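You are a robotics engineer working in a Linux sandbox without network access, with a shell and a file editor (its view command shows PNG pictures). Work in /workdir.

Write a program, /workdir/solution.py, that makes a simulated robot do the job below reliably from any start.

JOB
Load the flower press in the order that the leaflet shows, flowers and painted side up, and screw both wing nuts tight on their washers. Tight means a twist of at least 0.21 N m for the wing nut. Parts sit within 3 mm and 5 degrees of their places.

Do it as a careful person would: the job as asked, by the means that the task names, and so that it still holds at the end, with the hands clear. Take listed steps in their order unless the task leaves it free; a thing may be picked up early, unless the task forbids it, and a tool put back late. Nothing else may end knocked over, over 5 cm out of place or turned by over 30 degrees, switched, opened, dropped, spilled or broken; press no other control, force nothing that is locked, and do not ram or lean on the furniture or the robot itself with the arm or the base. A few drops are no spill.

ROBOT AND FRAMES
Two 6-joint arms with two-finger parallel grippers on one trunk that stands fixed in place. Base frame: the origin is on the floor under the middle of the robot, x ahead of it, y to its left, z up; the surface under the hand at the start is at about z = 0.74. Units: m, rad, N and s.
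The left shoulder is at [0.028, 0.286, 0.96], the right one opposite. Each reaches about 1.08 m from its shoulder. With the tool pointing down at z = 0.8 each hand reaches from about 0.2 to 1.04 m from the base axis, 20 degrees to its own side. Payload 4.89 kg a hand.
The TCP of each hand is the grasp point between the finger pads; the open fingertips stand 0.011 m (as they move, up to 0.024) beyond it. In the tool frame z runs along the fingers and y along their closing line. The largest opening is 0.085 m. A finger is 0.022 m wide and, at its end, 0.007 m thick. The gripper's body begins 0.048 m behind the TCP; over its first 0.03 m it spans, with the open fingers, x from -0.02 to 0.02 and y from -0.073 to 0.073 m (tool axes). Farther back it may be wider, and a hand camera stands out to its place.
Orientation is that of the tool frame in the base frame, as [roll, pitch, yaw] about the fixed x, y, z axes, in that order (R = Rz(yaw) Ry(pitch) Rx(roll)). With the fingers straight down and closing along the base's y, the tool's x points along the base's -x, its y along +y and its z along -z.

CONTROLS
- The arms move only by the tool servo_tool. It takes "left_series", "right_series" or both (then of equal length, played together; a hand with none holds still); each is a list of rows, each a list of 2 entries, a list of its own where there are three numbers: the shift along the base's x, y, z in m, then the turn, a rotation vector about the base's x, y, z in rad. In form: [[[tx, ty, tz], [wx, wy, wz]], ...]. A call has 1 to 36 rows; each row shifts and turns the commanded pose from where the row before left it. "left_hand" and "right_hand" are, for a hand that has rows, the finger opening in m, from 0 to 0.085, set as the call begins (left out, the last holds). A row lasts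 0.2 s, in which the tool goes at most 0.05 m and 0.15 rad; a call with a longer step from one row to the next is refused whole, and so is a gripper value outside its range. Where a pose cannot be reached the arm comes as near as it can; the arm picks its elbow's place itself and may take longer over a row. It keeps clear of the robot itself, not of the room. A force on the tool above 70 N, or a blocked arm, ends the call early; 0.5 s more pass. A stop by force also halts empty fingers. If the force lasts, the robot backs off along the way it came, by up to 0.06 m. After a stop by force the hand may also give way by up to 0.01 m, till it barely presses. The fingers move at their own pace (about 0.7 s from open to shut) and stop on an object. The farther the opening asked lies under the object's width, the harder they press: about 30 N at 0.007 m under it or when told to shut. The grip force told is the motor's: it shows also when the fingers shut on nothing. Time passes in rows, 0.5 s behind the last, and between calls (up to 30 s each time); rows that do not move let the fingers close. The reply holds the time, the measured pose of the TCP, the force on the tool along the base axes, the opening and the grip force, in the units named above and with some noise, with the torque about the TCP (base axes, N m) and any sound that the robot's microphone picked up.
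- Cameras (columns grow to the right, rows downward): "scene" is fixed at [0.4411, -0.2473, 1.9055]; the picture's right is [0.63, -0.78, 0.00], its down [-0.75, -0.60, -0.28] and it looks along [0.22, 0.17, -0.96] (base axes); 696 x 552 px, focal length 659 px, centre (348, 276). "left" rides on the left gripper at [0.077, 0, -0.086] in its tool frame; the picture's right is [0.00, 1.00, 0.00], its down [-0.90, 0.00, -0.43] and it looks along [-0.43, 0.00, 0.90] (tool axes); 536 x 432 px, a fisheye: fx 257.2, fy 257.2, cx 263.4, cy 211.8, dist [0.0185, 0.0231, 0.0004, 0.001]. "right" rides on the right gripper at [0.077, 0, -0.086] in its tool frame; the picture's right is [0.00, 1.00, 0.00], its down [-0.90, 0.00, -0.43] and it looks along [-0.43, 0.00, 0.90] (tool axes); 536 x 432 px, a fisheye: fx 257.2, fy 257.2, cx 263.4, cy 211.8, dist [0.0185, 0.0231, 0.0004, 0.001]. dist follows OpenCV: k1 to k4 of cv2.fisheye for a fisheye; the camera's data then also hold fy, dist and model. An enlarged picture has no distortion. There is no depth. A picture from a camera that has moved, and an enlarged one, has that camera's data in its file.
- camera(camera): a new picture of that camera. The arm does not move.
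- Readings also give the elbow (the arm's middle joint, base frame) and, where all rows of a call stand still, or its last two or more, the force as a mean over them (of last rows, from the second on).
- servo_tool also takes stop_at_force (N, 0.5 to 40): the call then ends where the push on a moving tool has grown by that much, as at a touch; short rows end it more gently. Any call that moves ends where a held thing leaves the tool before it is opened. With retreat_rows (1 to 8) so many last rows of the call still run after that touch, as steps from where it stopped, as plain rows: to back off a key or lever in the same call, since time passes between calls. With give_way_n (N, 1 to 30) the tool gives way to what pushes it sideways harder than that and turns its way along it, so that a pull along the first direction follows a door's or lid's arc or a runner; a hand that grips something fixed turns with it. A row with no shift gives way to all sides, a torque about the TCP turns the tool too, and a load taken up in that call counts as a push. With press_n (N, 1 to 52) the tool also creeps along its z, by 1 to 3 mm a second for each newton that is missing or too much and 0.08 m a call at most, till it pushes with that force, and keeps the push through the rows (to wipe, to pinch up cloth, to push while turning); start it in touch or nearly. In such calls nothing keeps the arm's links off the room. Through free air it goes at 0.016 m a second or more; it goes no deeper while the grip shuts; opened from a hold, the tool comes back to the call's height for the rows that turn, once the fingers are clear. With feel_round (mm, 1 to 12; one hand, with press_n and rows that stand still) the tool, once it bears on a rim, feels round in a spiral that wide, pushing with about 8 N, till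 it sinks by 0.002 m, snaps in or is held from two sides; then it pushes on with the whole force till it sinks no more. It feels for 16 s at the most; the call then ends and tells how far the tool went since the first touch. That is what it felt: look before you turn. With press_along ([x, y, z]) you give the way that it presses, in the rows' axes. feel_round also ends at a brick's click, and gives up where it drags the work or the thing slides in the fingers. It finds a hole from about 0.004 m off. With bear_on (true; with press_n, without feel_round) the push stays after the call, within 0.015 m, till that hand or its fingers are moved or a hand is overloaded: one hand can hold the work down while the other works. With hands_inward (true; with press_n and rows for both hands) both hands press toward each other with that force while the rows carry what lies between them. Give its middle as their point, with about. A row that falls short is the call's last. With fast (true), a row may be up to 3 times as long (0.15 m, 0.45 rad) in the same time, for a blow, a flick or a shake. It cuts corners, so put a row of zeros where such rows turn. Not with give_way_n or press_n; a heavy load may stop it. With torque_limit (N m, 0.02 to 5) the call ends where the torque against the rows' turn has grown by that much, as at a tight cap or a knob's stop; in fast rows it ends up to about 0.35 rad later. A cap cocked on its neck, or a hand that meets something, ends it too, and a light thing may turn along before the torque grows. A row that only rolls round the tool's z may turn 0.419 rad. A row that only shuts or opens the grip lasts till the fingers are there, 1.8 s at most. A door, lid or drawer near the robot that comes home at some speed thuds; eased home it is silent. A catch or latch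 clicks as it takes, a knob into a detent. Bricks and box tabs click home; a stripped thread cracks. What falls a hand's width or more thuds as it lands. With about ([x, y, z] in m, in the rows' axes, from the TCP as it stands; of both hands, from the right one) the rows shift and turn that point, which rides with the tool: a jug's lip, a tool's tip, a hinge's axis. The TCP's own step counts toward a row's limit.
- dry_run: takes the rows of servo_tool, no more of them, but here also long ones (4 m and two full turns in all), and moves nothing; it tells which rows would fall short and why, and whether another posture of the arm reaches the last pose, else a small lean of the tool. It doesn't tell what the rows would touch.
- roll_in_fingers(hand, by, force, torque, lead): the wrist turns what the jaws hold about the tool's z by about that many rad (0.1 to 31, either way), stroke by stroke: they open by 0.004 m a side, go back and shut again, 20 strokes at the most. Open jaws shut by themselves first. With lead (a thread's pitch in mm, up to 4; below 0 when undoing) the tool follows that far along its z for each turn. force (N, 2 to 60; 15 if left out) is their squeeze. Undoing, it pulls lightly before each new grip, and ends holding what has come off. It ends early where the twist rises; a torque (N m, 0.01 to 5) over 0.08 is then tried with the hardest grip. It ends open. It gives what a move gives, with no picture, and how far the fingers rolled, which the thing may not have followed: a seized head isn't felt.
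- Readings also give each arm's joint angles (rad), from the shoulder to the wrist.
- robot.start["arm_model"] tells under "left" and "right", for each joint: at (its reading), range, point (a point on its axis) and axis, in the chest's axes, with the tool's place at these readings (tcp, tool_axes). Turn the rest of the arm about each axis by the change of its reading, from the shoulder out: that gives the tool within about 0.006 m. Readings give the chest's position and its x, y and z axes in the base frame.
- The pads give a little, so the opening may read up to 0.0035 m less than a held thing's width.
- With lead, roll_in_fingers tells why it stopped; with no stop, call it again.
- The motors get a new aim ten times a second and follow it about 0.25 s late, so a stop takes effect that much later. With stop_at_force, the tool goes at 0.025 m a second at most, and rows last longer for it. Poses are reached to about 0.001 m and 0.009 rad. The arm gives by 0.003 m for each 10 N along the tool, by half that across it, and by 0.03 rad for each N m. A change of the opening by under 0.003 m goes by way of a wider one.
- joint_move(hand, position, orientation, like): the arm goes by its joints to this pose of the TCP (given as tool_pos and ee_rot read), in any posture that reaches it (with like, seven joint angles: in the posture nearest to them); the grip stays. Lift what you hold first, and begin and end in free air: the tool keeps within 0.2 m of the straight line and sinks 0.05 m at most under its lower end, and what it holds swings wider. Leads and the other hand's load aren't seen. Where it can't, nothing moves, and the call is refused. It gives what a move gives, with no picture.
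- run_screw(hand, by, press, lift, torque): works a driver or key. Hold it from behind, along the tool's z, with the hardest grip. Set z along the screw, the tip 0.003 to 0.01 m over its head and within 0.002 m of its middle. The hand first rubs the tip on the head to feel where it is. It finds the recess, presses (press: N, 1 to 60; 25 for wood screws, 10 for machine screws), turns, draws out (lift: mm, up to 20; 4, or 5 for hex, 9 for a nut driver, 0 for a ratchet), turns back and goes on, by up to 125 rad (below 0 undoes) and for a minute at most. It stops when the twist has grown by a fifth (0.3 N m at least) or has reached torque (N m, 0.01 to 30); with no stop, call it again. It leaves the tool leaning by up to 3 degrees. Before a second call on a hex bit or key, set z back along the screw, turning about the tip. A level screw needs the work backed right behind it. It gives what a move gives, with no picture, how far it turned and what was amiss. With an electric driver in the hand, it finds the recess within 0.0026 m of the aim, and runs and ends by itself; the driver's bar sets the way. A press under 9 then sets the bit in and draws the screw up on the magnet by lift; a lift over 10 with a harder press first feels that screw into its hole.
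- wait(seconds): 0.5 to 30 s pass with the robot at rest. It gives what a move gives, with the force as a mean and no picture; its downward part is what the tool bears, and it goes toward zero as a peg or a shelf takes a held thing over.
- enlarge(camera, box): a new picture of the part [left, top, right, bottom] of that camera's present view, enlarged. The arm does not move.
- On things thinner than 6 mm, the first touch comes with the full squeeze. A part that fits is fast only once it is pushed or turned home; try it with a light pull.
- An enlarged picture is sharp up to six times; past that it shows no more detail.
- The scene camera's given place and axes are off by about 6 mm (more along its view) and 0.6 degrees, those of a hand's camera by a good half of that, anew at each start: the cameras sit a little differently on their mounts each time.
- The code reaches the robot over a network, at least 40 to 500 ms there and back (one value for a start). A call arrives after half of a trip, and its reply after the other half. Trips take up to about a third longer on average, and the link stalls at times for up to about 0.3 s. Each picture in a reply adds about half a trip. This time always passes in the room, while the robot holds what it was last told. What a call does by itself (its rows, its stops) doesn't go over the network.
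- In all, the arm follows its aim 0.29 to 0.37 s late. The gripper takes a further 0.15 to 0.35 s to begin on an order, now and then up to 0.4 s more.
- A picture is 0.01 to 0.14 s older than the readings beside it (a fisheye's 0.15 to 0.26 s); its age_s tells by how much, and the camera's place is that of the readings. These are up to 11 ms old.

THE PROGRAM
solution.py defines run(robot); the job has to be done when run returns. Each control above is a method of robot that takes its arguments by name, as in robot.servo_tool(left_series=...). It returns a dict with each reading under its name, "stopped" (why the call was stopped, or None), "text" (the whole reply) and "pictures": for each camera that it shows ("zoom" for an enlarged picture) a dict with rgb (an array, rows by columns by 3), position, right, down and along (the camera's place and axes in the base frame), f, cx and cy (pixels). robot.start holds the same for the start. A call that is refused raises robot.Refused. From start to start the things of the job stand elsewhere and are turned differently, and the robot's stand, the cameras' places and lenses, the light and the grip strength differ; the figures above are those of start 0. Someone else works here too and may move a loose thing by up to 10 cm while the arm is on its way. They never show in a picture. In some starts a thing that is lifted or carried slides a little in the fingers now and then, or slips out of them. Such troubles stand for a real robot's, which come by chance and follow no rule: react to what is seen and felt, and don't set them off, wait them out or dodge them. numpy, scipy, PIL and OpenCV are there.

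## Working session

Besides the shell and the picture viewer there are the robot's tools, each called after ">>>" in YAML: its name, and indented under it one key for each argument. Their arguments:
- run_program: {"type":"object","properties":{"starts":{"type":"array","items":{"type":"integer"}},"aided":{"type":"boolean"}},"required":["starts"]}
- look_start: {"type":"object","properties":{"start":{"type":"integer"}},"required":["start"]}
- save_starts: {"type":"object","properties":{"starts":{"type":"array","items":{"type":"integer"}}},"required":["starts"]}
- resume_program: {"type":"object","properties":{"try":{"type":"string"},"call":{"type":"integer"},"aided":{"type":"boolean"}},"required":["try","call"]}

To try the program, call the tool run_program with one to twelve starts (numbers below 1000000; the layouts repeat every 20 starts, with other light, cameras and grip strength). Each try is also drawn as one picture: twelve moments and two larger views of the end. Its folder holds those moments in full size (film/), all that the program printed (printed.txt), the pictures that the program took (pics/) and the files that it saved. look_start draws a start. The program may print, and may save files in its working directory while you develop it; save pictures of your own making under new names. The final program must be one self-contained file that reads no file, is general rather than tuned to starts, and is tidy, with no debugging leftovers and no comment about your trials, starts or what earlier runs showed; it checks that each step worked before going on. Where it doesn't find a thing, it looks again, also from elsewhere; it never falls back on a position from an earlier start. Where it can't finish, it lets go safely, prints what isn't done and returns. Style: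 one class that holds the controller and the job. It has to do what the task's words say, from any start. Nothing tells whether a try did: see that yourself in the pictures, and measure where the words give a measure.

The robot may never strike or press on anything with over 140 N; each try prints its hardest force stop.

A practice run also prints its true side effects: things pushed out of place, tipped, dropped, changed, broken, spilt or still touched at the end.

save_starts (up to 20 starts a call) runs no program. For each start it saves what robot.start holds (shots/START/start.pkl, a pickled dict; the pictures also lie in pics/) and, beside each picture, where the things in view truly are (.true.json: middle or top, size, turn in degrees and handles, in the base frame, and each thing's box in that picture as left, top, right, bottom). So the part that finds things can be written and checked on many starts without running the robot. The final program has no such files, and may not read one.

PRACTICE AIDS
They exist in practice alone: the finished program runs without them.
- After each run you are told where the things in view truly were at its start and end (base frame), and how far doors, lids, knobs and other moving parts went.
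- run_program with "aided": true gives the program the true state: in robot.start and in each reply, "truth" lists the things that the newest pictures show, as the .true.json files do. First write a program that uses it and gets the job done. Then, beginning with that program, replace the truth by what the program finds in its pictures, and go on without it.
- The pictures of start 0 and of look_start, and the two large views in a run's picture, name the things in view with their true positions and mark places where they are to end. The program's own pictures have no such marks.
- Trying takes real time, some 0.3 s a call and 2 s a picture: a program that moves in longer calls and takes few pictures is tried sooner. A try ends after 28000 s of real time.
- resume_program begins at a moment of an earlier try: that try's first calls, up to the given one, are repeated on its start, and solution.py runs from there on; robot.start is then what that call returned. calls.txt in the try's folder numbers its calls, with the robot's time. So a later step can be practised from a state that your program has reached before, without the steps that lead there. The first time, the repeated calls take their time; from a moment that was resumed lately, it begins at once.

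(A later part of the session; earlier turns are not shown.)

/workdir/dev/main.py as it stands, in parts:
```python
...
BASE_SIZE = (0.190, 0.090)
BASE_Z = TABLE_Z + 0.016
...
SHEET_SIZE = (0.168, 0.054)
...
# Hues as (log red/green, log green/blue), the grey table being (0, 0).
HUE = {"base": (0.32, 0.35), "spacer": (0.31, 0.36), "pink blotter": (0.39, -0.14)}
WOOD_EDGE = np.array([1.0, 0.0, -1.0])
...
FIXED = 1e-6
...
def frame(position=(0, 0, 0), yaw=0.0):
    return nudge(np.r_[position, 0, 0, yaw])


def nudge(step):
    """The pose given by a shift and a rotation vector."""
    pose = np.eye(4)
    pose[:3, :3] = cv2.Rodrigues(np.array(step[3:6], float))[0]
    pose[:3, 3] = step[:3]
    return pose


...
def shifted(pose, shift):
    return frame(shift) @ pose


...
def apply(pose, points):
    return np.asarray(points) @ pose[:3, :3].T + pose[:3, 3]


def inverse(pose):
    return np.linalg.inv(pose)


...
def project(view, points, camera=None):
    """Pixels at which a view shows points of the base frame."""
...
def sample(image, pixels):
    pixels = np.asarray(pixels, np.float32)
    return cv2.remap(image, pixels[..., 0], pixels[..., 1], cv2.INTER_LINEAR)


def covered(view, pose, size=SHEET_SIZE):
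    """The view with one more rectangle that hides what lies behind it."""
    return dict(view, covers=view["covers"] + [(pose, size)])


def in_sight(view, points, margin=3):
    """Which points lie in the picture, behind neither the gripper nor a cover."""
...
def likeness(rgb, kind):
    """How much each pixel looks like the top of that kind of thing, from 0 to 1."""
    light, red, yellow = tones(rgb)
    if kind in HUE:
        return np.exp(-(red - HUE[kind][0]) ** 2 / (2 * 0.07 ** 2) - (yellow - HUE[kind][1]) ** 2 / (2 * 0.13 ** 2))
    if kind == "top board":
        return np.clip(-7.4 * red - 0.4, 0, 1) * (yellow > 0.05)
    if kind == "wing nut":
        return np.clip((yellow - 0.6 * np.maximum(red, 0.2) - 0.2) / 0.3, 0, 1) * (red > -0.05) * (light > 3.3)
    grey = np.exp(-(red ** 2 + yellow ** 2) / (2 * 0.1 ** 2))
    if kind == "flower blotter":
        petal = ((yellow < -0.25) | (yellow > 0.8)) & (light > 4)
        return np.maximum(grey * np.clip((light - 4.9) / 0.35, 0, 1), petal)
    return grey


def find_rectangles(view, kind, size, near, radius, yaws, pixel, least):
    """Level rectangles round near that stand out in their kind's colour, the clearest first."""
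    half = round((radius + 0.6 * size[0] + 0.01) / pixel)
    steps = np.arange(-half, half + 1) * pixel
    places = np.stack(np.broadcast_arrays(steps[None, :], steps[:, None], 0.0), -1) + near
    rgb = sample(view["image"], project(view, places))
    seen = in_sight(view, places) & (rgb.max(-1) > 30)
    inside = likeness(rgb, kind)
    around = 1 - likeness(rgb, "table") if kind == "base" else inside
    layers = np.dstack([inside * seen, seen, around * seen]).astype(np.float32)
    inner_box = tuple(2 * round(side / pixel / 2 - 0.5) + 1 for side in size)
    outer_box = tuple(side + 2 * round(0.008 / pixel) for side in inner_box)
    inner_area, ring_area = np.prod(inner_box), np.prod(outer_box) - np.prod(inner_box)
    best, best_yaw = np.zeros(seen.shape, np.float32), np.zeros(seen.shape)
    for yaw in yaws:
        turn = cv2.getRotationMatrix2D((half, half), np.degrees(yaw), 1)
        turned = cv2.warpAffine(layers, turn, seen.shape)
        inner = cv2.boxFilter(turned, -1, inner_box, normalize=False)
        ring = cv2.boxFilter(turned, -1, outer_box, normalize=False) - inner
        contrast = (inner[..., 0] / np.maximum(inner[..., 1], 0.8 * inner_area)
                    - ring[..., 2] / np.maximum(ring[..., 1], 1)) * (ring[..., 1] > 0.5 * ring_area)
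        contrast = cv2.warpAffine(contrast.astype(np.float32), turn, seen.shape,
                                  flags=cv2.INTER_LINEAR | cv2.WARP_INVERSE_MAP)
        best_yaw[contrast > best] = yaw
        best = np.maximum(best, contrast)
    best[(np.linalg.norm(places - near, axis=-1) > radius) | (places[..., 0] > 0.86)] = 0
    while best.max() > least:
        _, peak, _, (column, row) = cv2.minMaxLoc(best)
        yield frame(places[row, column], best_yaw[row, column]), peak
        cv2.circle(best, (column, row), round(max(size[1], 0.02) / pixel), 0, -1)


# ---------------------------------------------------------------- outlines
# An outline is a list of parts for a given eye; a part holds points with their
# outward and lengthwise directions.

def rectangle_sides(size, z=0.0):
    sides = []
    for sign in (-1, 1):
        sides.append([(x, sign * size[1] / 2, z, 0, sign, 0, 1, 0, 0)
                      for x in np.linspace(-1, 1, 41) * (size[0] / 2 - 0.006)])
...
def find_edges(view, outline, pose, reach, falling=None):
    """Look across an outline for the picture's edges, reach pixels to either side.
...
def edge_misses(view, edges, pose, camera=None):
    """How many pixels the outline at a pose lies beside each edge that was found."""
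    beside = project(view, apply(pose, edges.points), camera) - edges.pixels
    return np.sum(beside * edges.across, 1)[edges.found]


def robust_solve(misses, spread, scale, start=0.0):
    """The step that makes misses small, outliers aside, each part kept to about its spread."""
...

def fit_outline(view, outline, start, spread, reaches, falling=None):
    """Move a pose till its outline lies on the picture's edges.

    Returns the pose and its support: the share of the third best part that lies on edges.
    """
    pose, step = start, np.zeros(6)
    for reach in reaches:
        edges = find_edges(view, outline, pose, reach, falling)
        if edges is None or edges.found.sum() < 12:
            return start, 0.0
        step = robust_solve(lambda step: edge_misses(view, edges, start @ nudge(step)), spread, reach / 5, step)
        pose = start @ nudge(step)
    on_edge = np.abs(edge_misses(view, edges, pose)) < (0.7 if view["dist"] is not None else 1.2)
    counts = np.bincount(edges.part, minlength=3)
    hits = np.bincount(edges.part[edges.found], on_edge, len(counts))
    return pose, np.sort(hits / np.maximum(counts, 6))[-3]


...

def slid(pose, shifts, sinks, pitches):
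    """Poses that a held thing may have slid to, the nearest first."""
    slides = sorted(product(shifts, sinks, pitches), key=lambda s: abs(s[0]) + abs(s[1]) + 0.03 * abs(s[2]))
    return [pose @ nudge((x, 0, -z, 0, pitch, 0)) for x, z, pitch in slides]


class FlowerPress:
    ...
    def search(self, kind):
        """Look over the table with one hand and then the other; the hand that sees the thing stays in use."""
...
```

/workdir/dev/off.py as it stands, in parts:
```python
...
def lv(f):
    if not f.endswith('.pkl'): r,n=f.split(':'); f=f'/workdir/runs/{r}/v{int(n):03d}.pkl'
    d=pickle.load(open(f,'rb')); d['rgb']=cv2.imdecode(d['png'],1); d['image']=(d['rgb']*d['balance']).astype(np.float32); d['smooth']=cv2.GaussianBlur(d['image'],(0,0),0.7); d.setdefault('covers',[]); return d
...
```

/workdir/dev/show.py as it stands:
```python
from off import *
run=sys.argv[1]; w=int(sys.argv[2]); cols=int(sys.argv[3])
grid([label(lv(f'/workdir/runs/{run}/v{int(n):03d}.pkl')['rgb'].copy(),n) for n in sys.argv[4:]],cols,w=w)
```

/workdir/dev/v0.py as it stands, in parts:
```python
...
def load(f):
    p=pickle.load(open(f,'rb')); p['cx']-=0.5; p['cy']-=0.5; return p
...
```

View /workdir/runs/009_start18/film.png

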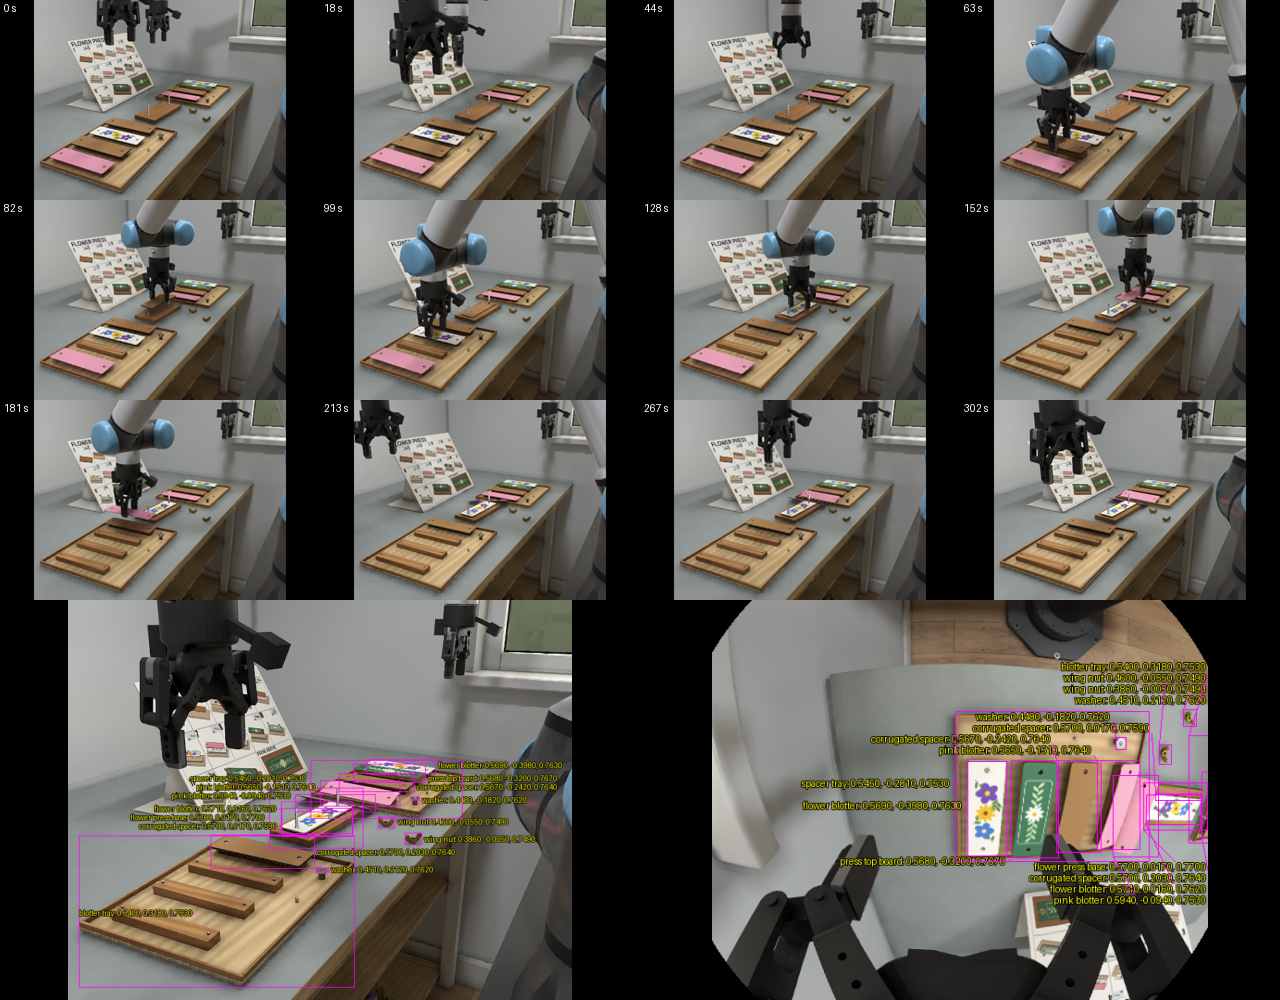

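```bash
cd /workdir/dev
python3 - <<'EOF'
from off import *
st=pickle.load(open('/workdir/shots/0/start.pkl','rb'))
m=st['arm_model']['left']
for j in m['joints'] if 'joints' in m else []: print(j)
print({k:v for k,v in m.items() if k!='joints'})
for i in range(20):
    t=json.load(open(glob.glob(f'/workdir/shots/{i}/pics/*scene*.true.json')[0]))
    t=t if isinstance(t,list) else t.get('things',t)
    if i==0: print(t[0])
    allt=[]
    for f in glob.glob(f'/workdir/shots/{i}/pics/*.true.json'):
        t=json.load(open(f)); allt+=t if isinstance(t,list) else t.get('things',t)
    b=[x for x in allt if 'base' in x['name']]
    if not b: print(i,'no base'); continue
    b=b[0]; p=np.array(b['middle'][:2]); a=np.radians(b['turned_deg'] if 'turned_deg' in b else b.get('turn',b.get('turned',0)))
    st=pickle.load(open(f'/workdir/shots/{i}/start.pkl','rb'))
    print(i,p,round(np.degrees(a)),[[round(np.linalg.norm(p+e*0.07*np.array([np.cos(a),np.sin(a)])-(0.028,s*0.286)),3) for e in (-1,1)] for s in (1,-1)],st['chest position'])
EOF
python3 show.py 009_start18 536 3 46 48 51 53 62 63
```

```text
{'at': [0.23544, 0.40736, 0.0, 1.44845, 1.85581, 1.57045, 0.23544], 'range': [[-2.96706, 2.96706], [-1.65806, 1.95477], [0.0, 0.0], [0.03491, 2.86234], [-1.15192, 4.76475], [-2.96706, 2.96706], [-3.05433, 3.05433]], 'point': [[0.06, 0.42, 0.0], [0.0278, 0.2858, 0.0], [0.0278, 0.2858, 0.0], [0.2221, 0.3739, 0.3902], [0.5879, 0.2862, 0.28], [0.5583, 0.1627, 0.28], [0.6555, 0.1393, 0.1801]], 'axis': [[0.0, 0.0, -1.0], [0.2333, 0.9724, 0.0], [0.0, 0.0, 0.0], [0.2333, 0.9724, 0.0], [-0.2333, -0.9724, 0.0], [0.9724, -0.2333, 0.0001], [-0.0001, 0.0003, 1.0]], 'slides': [False, False, False, False, False, False, False], 'tcp': [0.6556, 0.1393, 0.038], 'tool_axes': [[-1.0, 0.0, -0.0001], [0.0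, 1.0, -0.0003], [0.0001, -0.0003, -1.0]]}
{'name': 'flower press base', 'centre': [0.777, -0.057, 0.77], 'size': [0.19, 0.09, 0.061], 'yaw': 37.0, 'tilt': 0, 'foot_top_z': [0.74, 0.801], 'box': [354, 206, 405, 307]}Traceback (most recent call last):
  File "<stdin>", line 15, in <module>
KeyError: 'middle'
```

View /workdir/pics/m.png

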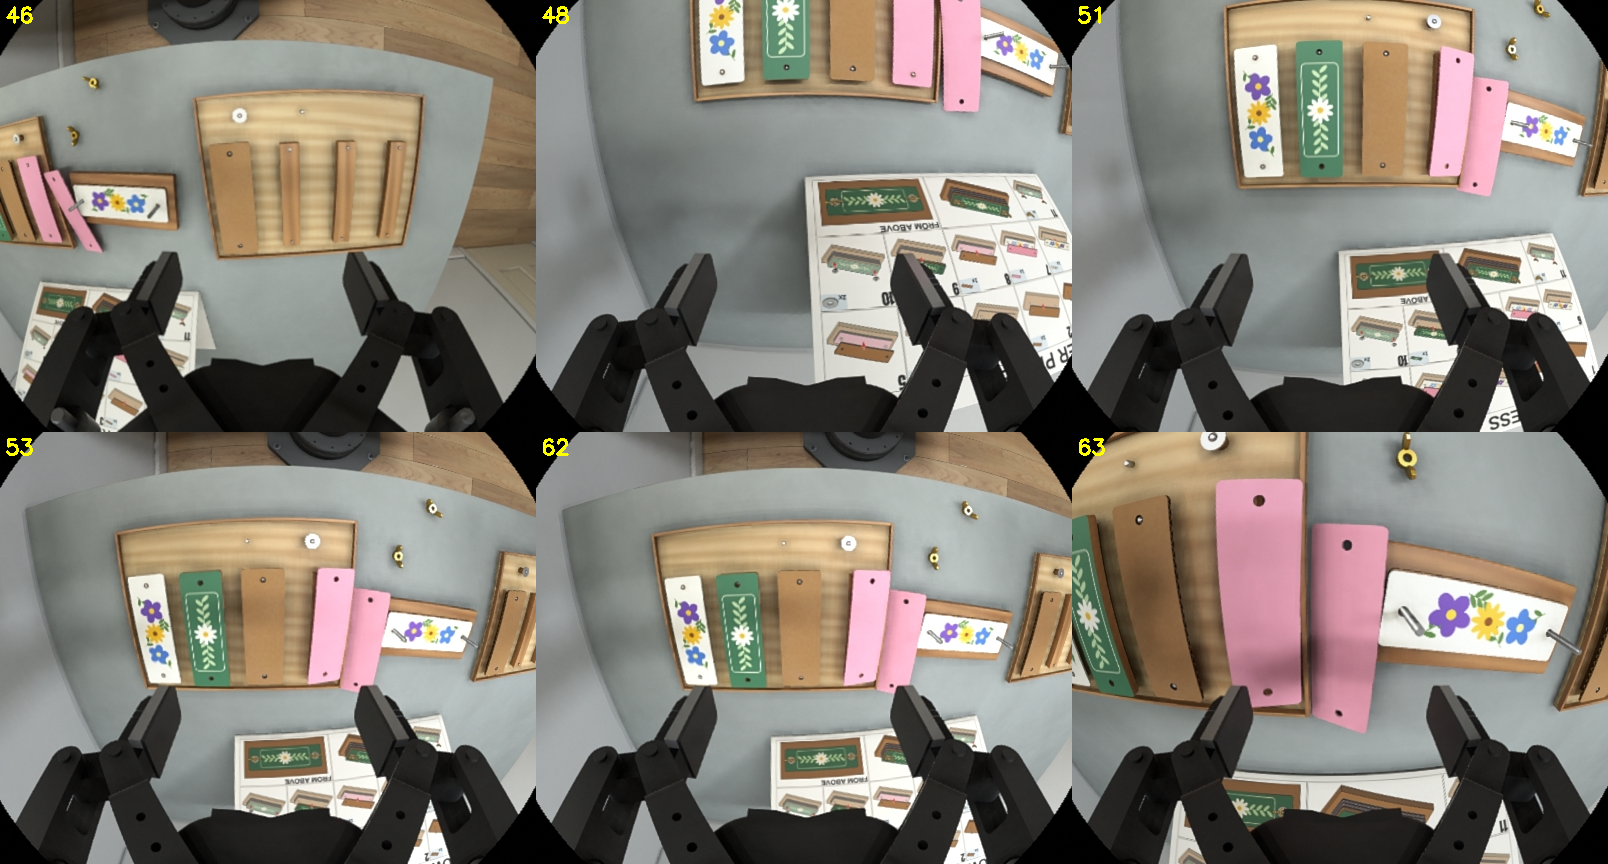

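```bash
cd /workdir/dev && python3 - <<'EOF'
from off import *
for i in range(20):
    allt=[]
    for f in glob.glob(f'/workdir/shots/{i}/pics/*.true.json'):
        t=json.load(open(f)); allt+=t if isinstance(t,list) else t.get('things',t)
    b=[x for x in allt if 'base' in x['name']]
    if not b: print(i,'no base'); continue
    b=b[0]; p=np.array(b['centre'][:2]); a=np.radians(b['yaw'])
    st=pickle.load(open(f'/workdir/shots/{i}/start.pkl','rb'))
    d=lambda q:[round(float(np.linalg.norm(np.array(q[:2])-(0.06,s*0.42))),2) for s in (1,-1)]
    nuts={tuple(x['centre'][:2]) for x in allt if 'nut' in x['name']}
    print(i,p,round(np.degrees(a)),'mid',d(p),'bolts',[d(p+e*0.07*np.array([np.cos(a),np.sin(a)])) for e in (-1,1)],'nuts',[d(q) for q in nuts],st['chest position'],st['arm_model']['right']['point'][0])
EOF
```

```text
0 [ 0.777 -0.057] 37 mid [0.86, 0.8] bolts [[0.84, 0.73], [0.89, 0.87]] nuts [[0.68, 1.11], [1.22, 0.72]] [0.0, -0.0, 0.9601] [0.06, -0.42, 0.0]
1 [ 0.622 -0.094] 161 mid [0.76, 0.65] bolts [[0.83, 0.7], [0.7, 0.61]] nuts [[0.46, 0.78], [0.96, 0.42]] [-0.0001, 0.0001, 0.9599] [0.06, -0.42, 0.0]
2 [ 0.606 -0.1  ] -168 mid [0.75, 0.63] bolts [[0.8, 0.7], [0.72, 0.57]] nuts [[0.59, 0.57], [0.93, 0.71]] [0.0002, 0.0001, 0.9599] [0.06, -0.42, 0.0]
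3 [ 0.71  -0.023] 156 mid [0.79, 0.76] bolts [[0.86, 0.8], [0.72, 0.72]] nuts [[0.7, 0.58], [0.59, 0.65]] [-0.0002, -0.0, 0.9602] [0.06, -0.42, 0.0]
4 [0.658 0.087] 165 mid [0.68, 0.78] bolts [[0.75, 0.83], [0.62, 0.75]] nuts [[0.85, 0.53], [0.5, 0.87]] [0.0001, -0.0, 0.9601] [0.06, -0.42, 0.0]
5 [ 0.575 -0.084] -174 mid [0.72, 0.61] bolts [[0.77, 0.68], [0.68, 0.55]] nuts [[0.79, 0.39], [0.42, 0.72]] [0.0001, 0.0001, 0.9599] [0.06, -0.42, 0.0]
6 [ 0.761 -0.079] 165 mid [0.86, 0.78] bolts [[0.93, 0.83], [0.8, 0.73]] nuts [[0.75, 0.58], [0.66, 0.65]] [0.0001, 0.0002, 0.9599] [0.06, -0.42, 0.0]
7 [0.651 0.041] 36 mid [0.7, 0.75] bolts [[0.68, 0.68], [0.73, 0.82]] nuts [[0.39, 0.84], [0.6, 0.56]] [0.0002, 0.0, 0.9601] [0.06, -0.42, 0.0]
8 [0.763 0.028] -71 mid [0.8, 0.83] bolts [[0.75, 0.85], [0.86, 0.82]] nuts [[0.76, 0.7], [0.79, 0.54]] [-0.0, 0.0001, 0.9599] [0.06, -0.42, 0.0]
9 [ 0.622 -0.058] -171 mid [0.74, 0.67] bolts [[0.79, 0.73], [0.69, 0.61]] nuts [[0.84, 0.68], [0.65, 1.05]] [0.0001, -0.0, 0.9599] [0.06, -0.42, 0.0]
10 [ 0.573 -0.051] -87 mid [0.7, 0.63] bolts [[0.65, 0.67], [0.75, 0.6]] nuts [[1.12, 0.56], [0.59, 0.58]] [0.0, -0.0001, 0.9599] [0.06, -0.42, 0.0]
11 [ 0.43  -0.117] -79 mid [0.65, 0.48] bolts [[0.59, 0.52], [0.72, 0.45]] nuts [[0.84, 0.65], [0.86, 0.6]] [-0.0, 0.0002, 0.9599] [0.06, -0.42, 0.0]
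12 [0.749 0.054] 37 mid [0.78, 0.84] bolts [[0.75, 0.77], [0.81, 0.91]] nuts [[0.62, 0.78], [0.67, 0.67]] [0.0, -0.0001, 0.9599] [0.06, -0.42, 0.0]
13 [ 0.572 -0.062] 31 mid [0.7, 0.62] bolts [[0.69, 0.55], [0.73, 0.69]] nuts [[0.81, 0.74], [0.6, 1.07]] [-0.0001, 0.0002, 0.96] [0.06, -0.42, 0.0]
14 [ 0.635 -0.116] -11 mid [0.79, 0.65] bolts [[0.73, 0.6], [0.85, 0.71]] nuts [[0.67, 0.54], [0.81, 0.55]] [-0.0001, 0.0001, 0.9599] [0.06, -0.42, 0.0]
15 [ 0.755 -0.012] -177 mid [0.82, 0.81] bolts [[0.88, 0.87], [0.76, 0.74]] nuts [[0.66, 0.62], [1.21, 0.73]] [-0.0001, -0.0001, 0.96] [0.06, -0.42, 0.0]
16 [ 0.688 -0.11 ] -78 mid [0.82, 0.7] bolts [[0.77, 0.72], [0.88, 0.69]] nuts [[1.25, 0.72], [0.57, 0.68]] [0.0001, 0.0, 0.9601] [0.06, -0.42, 0.0]
17 [0.676 0.022] 150 mid [0.73, 0.76] bolts [[0.8, 0.79], [0.66, 0.73]] nuts [[0.43, 0.91], [0.81, 0.46]] [-0.0002, -0.0001, 0.9602] [0.06, -0.42, 0.0]
18 [0.57  0.017] -94 mid [0.65, 0.67] bolts [[0.61, 0.72], [0.69, 0.62]] nuts [[0.62, 0.54], [0.54, 0.53]] [0.0001, -0.0, 0.96] [0.06, -0.42, 0.0]
19 [0.68  0.012] 148 mid [0.74, 0.76] bolts [[0.81, 0.79], [0.67, 0.73]] nuts [[0.49, 0.91], [0.72, 0.56]] [0.0002, -0.0001, 0.9601] [0.06, -0.42, 0.0]
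```

```bash
cd /workdir/dev && cp main.py main_v2.py && python3 - <<'EOF'
import re
s=open('main.py').read()
def sub(a,b,cnt=1):
    global s
    assert s.count(a)>=1,a
    s=s.replace(a,b) if cnt==0 else s.replace(a,b,cnt)
def between(a,b,new):
    global s
    i=s.index(a); j=s.index(b,i); s=s[:i]+new+s[j:]
sub('HUE = {"base": (0.32, 0.35), "spacer"','HUE = {"spacer"')
sub('''    if kind == "top board":
''','''    if kind == "base":
        return np.clip((red - 0.1) / 0.1, 0, 1) * np.clip((yellow - 0.08) / 0.1, 0, 1)
    if kind == "top board":
''')
between('def find_rectangles','# ---------------------------------------------------------------- outlines','''def find_rectangles(view, kind, size, near, radius, yaws, pixel, least):
    """Level rectangles round near that stand out in their kind's colour, the clearest first.

    Of the base only the margin counts that the stack leaves free, and it has the table round it.
    """
    def box_sum(layers, size):
        box = tuple(2 * round(side / pixel / 2 - 0.5) + 1 for side in size)
        return cv2.boxFilter(layers, -1, box, normalize=False), np.prod(box)

    half = round((radius + 0.6 * size[0] + 0.01) / pixel)
    steps = np.arange(-half, half + 1) * pixel
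    places = np.stack(np.broadcast_arrays(steps[None, :], steps[:, None], 0.0), -1) + near
    rgb = sample(view["image"], project(view, places))
    seen = in_sight(view, places) & (rgb.max(-1) > 30)
    inside = likeness(rgb, kind)
    around = 1 - likeness(rgb, "table") if kind == "base" else inside
    layers = np.dstack([inside * seen, seen, around * seen]).astype(np.float32)
    best, best_yaw = np.zeros(seen.shape, np.float32), np.zeros(seen.shape)
    for yaw in yaws:
        turn = cv2.getRotationMatrix2D((half, half), np.degrees(yaw), 1)
        turned = cv2.warpAffine(layers, turn, seen.shape)
        inner, inner_area = box_sum(turned, size)
        ring, ring_area = box_sum(turned, np.add(size, 0.016))
        ring, ring_area = ring - inner, ring_area - inner_area
        if kind == "base":
            stack, stack_area = box_sum(turned, SHEET_SIZE)
            inner, inner_area = inner - stack, inner_area - stack_area
        contrast = (inner[..., 0] / np.maximum(inner[..., 1], 0.8 * inner_area)
                    - ring[..., 2] / np.maximum(ring[..., 1], 1)) * (ring[..., 1] > 0.5 * ring_area)
        contrast = cv2.warpAffine(contrast.astype(np.float32), turn, seen.shape,
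                                  flags=cv2.INTER_LINEAR | cv2.WARP_INVERSE_MAP)
        best_yaw[contrast > best] = yaw
        best = np.maximum(best, contrast)
    best[(np.linalg.norm(places - near, axis=-1) > radius) | (places[..., 0] > 0.86)] = 0
    while best.max() > least:
        _, peak, _, (column, row) = cv2.minMaxLoc(best)
        pose = frame(places[row, column], best_yaw[row, column])
        yield pose, peak
        best[np.all(np.abs(apply(inverse(pose), places)[..., :2]) < np.add(size, 0.01) * 0.7, -1)] = 0


''')
between('def fit_outline','def slid','''def fit_outline(view, outline, start, spread, reaches, falling=None, parts=3):
    """Move a pose till its outline lies on the picture's edges.

    Returns the pose and its support: the mean share that lies on edges, over the parts in sight,
    of which there should be at least so many.
    """
    pose, step = start, np.zeros(6)
    for reach in reaches:
        edges = find_edges(view, outline, pose, reach, falling)
        if edges is None or edges.found.sum() < 12:
            return start, 0.0
        step = robust_solve(lambda step: edge_misses(view, edges, start @ nudge(step)), spread, reach / 5, step)
        pose = start @ nudge(step)
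    on_edge = np.abs(edge_misses(view, edges, pose)) < (0.7 if view["dist"] is not None else 1.2)
    counts = np.bincount(edges.part)
    shares = np.bincount(edges.part[edges.found], on_edge, len(counts))[counts >= 6] / counts[counts >= 6]
    return pose, shares.sum() / max(len(shares), parts)


def best_fit(view, outline, starts, spread, reaches, parts=3):
    """The best supported of the fits from several starts; an early clear one ends the search."""
    best = (starts[0], 0.0)
    for start in starts:
        best = max(best, fit_outline(view, outline, start, spread, reaches, parts=parts), key=lambda fit: fit[1])
        if best[1] > 0.82:
            break
    return best


def tipped(view, pose):
    """Poses of a sheet that look much like this level one: lower or higher, and aslant."""
    ray = pose[:3, 3] - view["camera"][:3, 3]
    return [shifted(pose, ray * rise / ray[2]) @ nudge((0, 0, 0, roll, pitch, 0))
            for roll, pitch, rise in product((0, -0.35, 0.35), (0, -0.2, 0.2), (0, -0.015, 0.02))]


''')
open('main.py','w').write(s)
EOF
cat > t9.py <<'EOF'
from off import *
import time
def truth(v,name):
    return [t for t in v['truth'] if name in t['name']]
Y=np.radians(np.arange(-90,90,3))
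B={'0':(0.777,-0.057),'4':(0.658,0.087),'8':(0.763,0.028),'11':(0.43,-0.117),'13':(0.572,-0.062),'18':(0.57,0.017)}
for st in B:
    seen=set()
    for f in sorted(glob.glob(f'/workdir/runs/009_start{st}/v*.pkl')):
        v=lv(f)
        if 'search_base' not in v['by']: continue
        key=(v['hand'],tuple(np.round(v['tool'][:2,3],2)),v['held'] is None,v['stack'])
        if key in seen: continue
        seen.add(key)
        if v['held'] is not None: v=covered(v,v['tool']@v['held'])
        near=np.r_[v['camera'][:2,3],BASE_Z]
        r=[(('T' if np.linalg.norm(p[:2,3]-B[st])<0.015 else 'f'),round(c,2)) for p,c in islice(find_rectangles(v,'base',BASE_SIZE,near,0.28,Y,0.002,0.2),3)]
        print(st,f[-7:-4],key,r)
for n in range(2,7):
    v=lv(f'009_start11:{n}')
    p,c=next(find_rectangles(v,'base',BASE_SIZE,np.array([0.616,0.075,BASE_Z]),0.03,Y,0.002,0.0))
    print('false',round(c,2),fit_outline(v,base_outline,p,[0.004,0.004,0.005,FIXED,FIXED,0.04],(10,6,3,2),WOOD_EDGE,4)[1])
EOF
python3 t9.py
```

```text
0 001 ('right', (0.68, -0.0), True, 0.0) [('T', 0.66), ('f', 0.35), ('f', 0.31)]
0 002 ('right', (0.55, 0.0), True, 0.0) [('f', 0.43), ('f', 0.35), ('f', 0.23)]
0 003 ('right', (0.76, -0.0), True, 0.0) [('T', 0.74), ('f', 0.31), ('f', 0.3)]
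0 009 ('left', (0.68, -0.0), True, 0.0) [('T', 0.56), ('f', 0.42), ('f', 0.29)]
0 010 ('left', (0.55, 0.0), True, 0.0) [('f', 0.4), ('f', 0.35), ('f', 0.27)]
0 011 ('left', (0.77, -0.0), True, 0.0) [('T', 0.65), ('f', 0.4), ('f', 0.34)]
0 017 ('left', (0.76, 0.0), True, 0.0) [('T', 0.64), ('f', 0.39), ('f', 0.34)]
4 001 ('right', (0.68, 0.0), True, 0.0) [('T', 0.76), ('f', 0.39), ('f', 0.23)]
4 007 ('left', (0.68, -0.0), True, 0.0) [('T', 0.8), ('f', 0.4), ('f', 0.29)]
4 016 ('left', (0.68, 0.0), False, 0.0) [('T', 0.55), ('f', 0.4), ('f', 0.25)]
4 017 ('left', (0.55, -0.0), False, 0.0) [('f', 0.39), ('f', 0.31), ('f', 0.28)]
4 018 ('left', (0.77, -0.0), False, 0.0) [('T', 0.73), ('f', 0.39), ('f', 0.21)]
4 035 ('left', (0.68, -0.0), False, 0.004) [('T', 0.54), ('f', 0.4), ('f', 0.25)]
4 052 ('left', (0.68, 0.0), False, 0.006) [('T', 0.46), ('f', 0.4), ('f', 0.26)]
4 055 ('left', (0.67, -0.0), False, 0.006) [('T', 0.46), ('f', 0.4), ('f', 0.26)]
4 077 ('left', (0.55, 0.0), False, 0.006) [('f', 0.38), ('f', 0.31), ('f', 0.3)]
4 078 ('left', (0.77, -0.0), False, 0.006) [('T', 0.64), ('f', 0.4), ('f', 0.23)]
8 001 ('right', (0.68, -0.0), True, 0.0) [('T', 0.64), ('f', 0.31), ('f', 0.28)]
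11 001 ('right', (0.68, 0.0), True, 0.0) [('f', 0.41), ('f', 0.28), ('f', 0.21)]
13 001 ('right', (0.68, 0.0), True, 0.0) [('T', 0.83), ('f', 0.39), ('f', 0.26)]
13 007 ('left', (0.68, -0.0), True, 0.0) [('T', 0.81), ('f', 0.42), ('f', 0.27)]
13 016 ('left', (0.68, -0.0), False, 0.0) [('T', 0.56), ('f', 0.27)]
13 023 ('left', (0.68, 0.0), False, 0.004) [('T', 0.55), ('f', 0.28), ('f', 0.22)]
13 030 ('left', (0.68, -0.0), False, 0.006) [('T', 0.49), ('f', 0.26), ('f', 0.24)]
13 031 ('left', (0.55, -0.0), False, 0.006) [('f', 0.33), ('f', 0.29), ('f', 0.25)]
13 032 ('left', (0.77, -0.0), False, 0.006) [('T', 0.53), ('f', 0.28), ('f', 0.26)]
13 033 ('left', (0.66, 0.14), False, 0.006) [('T', 0.52), ('f', 0.37), ('f', 0.29)]
13 034 ('left', (0.66, -0.14), False, 0.006) [('T', 0.63), ('f', 0.33), ('f', 0.28)]
13 035 ('left', (0.53, 0.14), False, 0.006) [('f', 0.55), ('T', 0.39), ('f', 0.32)]
13 036 ('left', (0.53, -0.14), False, 0.006) [('f', 0.27), ('f', 0.21)]
18 001 ('right', (0.68, -0.0), True, 0.0) [('T', 0.79), ('f', 0.38), ('f', 0.31)]
18 007 ('left', (0.68, 0.0), True, 0.0) [('T', 0.82), ('f', 0.36), ('f', 0.26)]
18 016 ('left', (0.68, -0.0), False, 0.0) [('T', 0.58), ('f', 0.37), ('f', 0.29)]
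18 023 ('left', (0.68, 0.0), False, 0.004) [('T', 0.59), ('f', 0.36), ('f', 0.29)]
18 030 ('left', (0.68, 0.0), False, 0.006) [('T', 0.52), ('f', 0.36), ('f', 0.29)]
18 040 ('left', (0.55, -0.0), False, 0.006) [('f', 0.3), ('f', 0.26), ('f', 0.26)]
18 041 ('left', (0.77, 0.0), False, 0.006) [('T', 0.51), ('f', 0.33), ('f', 0.33)]
18 042 ('left', (0.66, 0.14), False, 0.006) [('T', 0.72), ('f', 0.29), ('f', 0.28)]
18 043 ('left', (0.66, -0.14), False, 0.006) [('T', 0.65), ('f', 0.33), ('f', 0.26)]
false 0.58 0.7073170731707317
false 0.55 0.6547619047619048
false 0.56 0.6829268292682926
false 0.53 0.6890243902439024
false 0.54 0.5609756097560976
```

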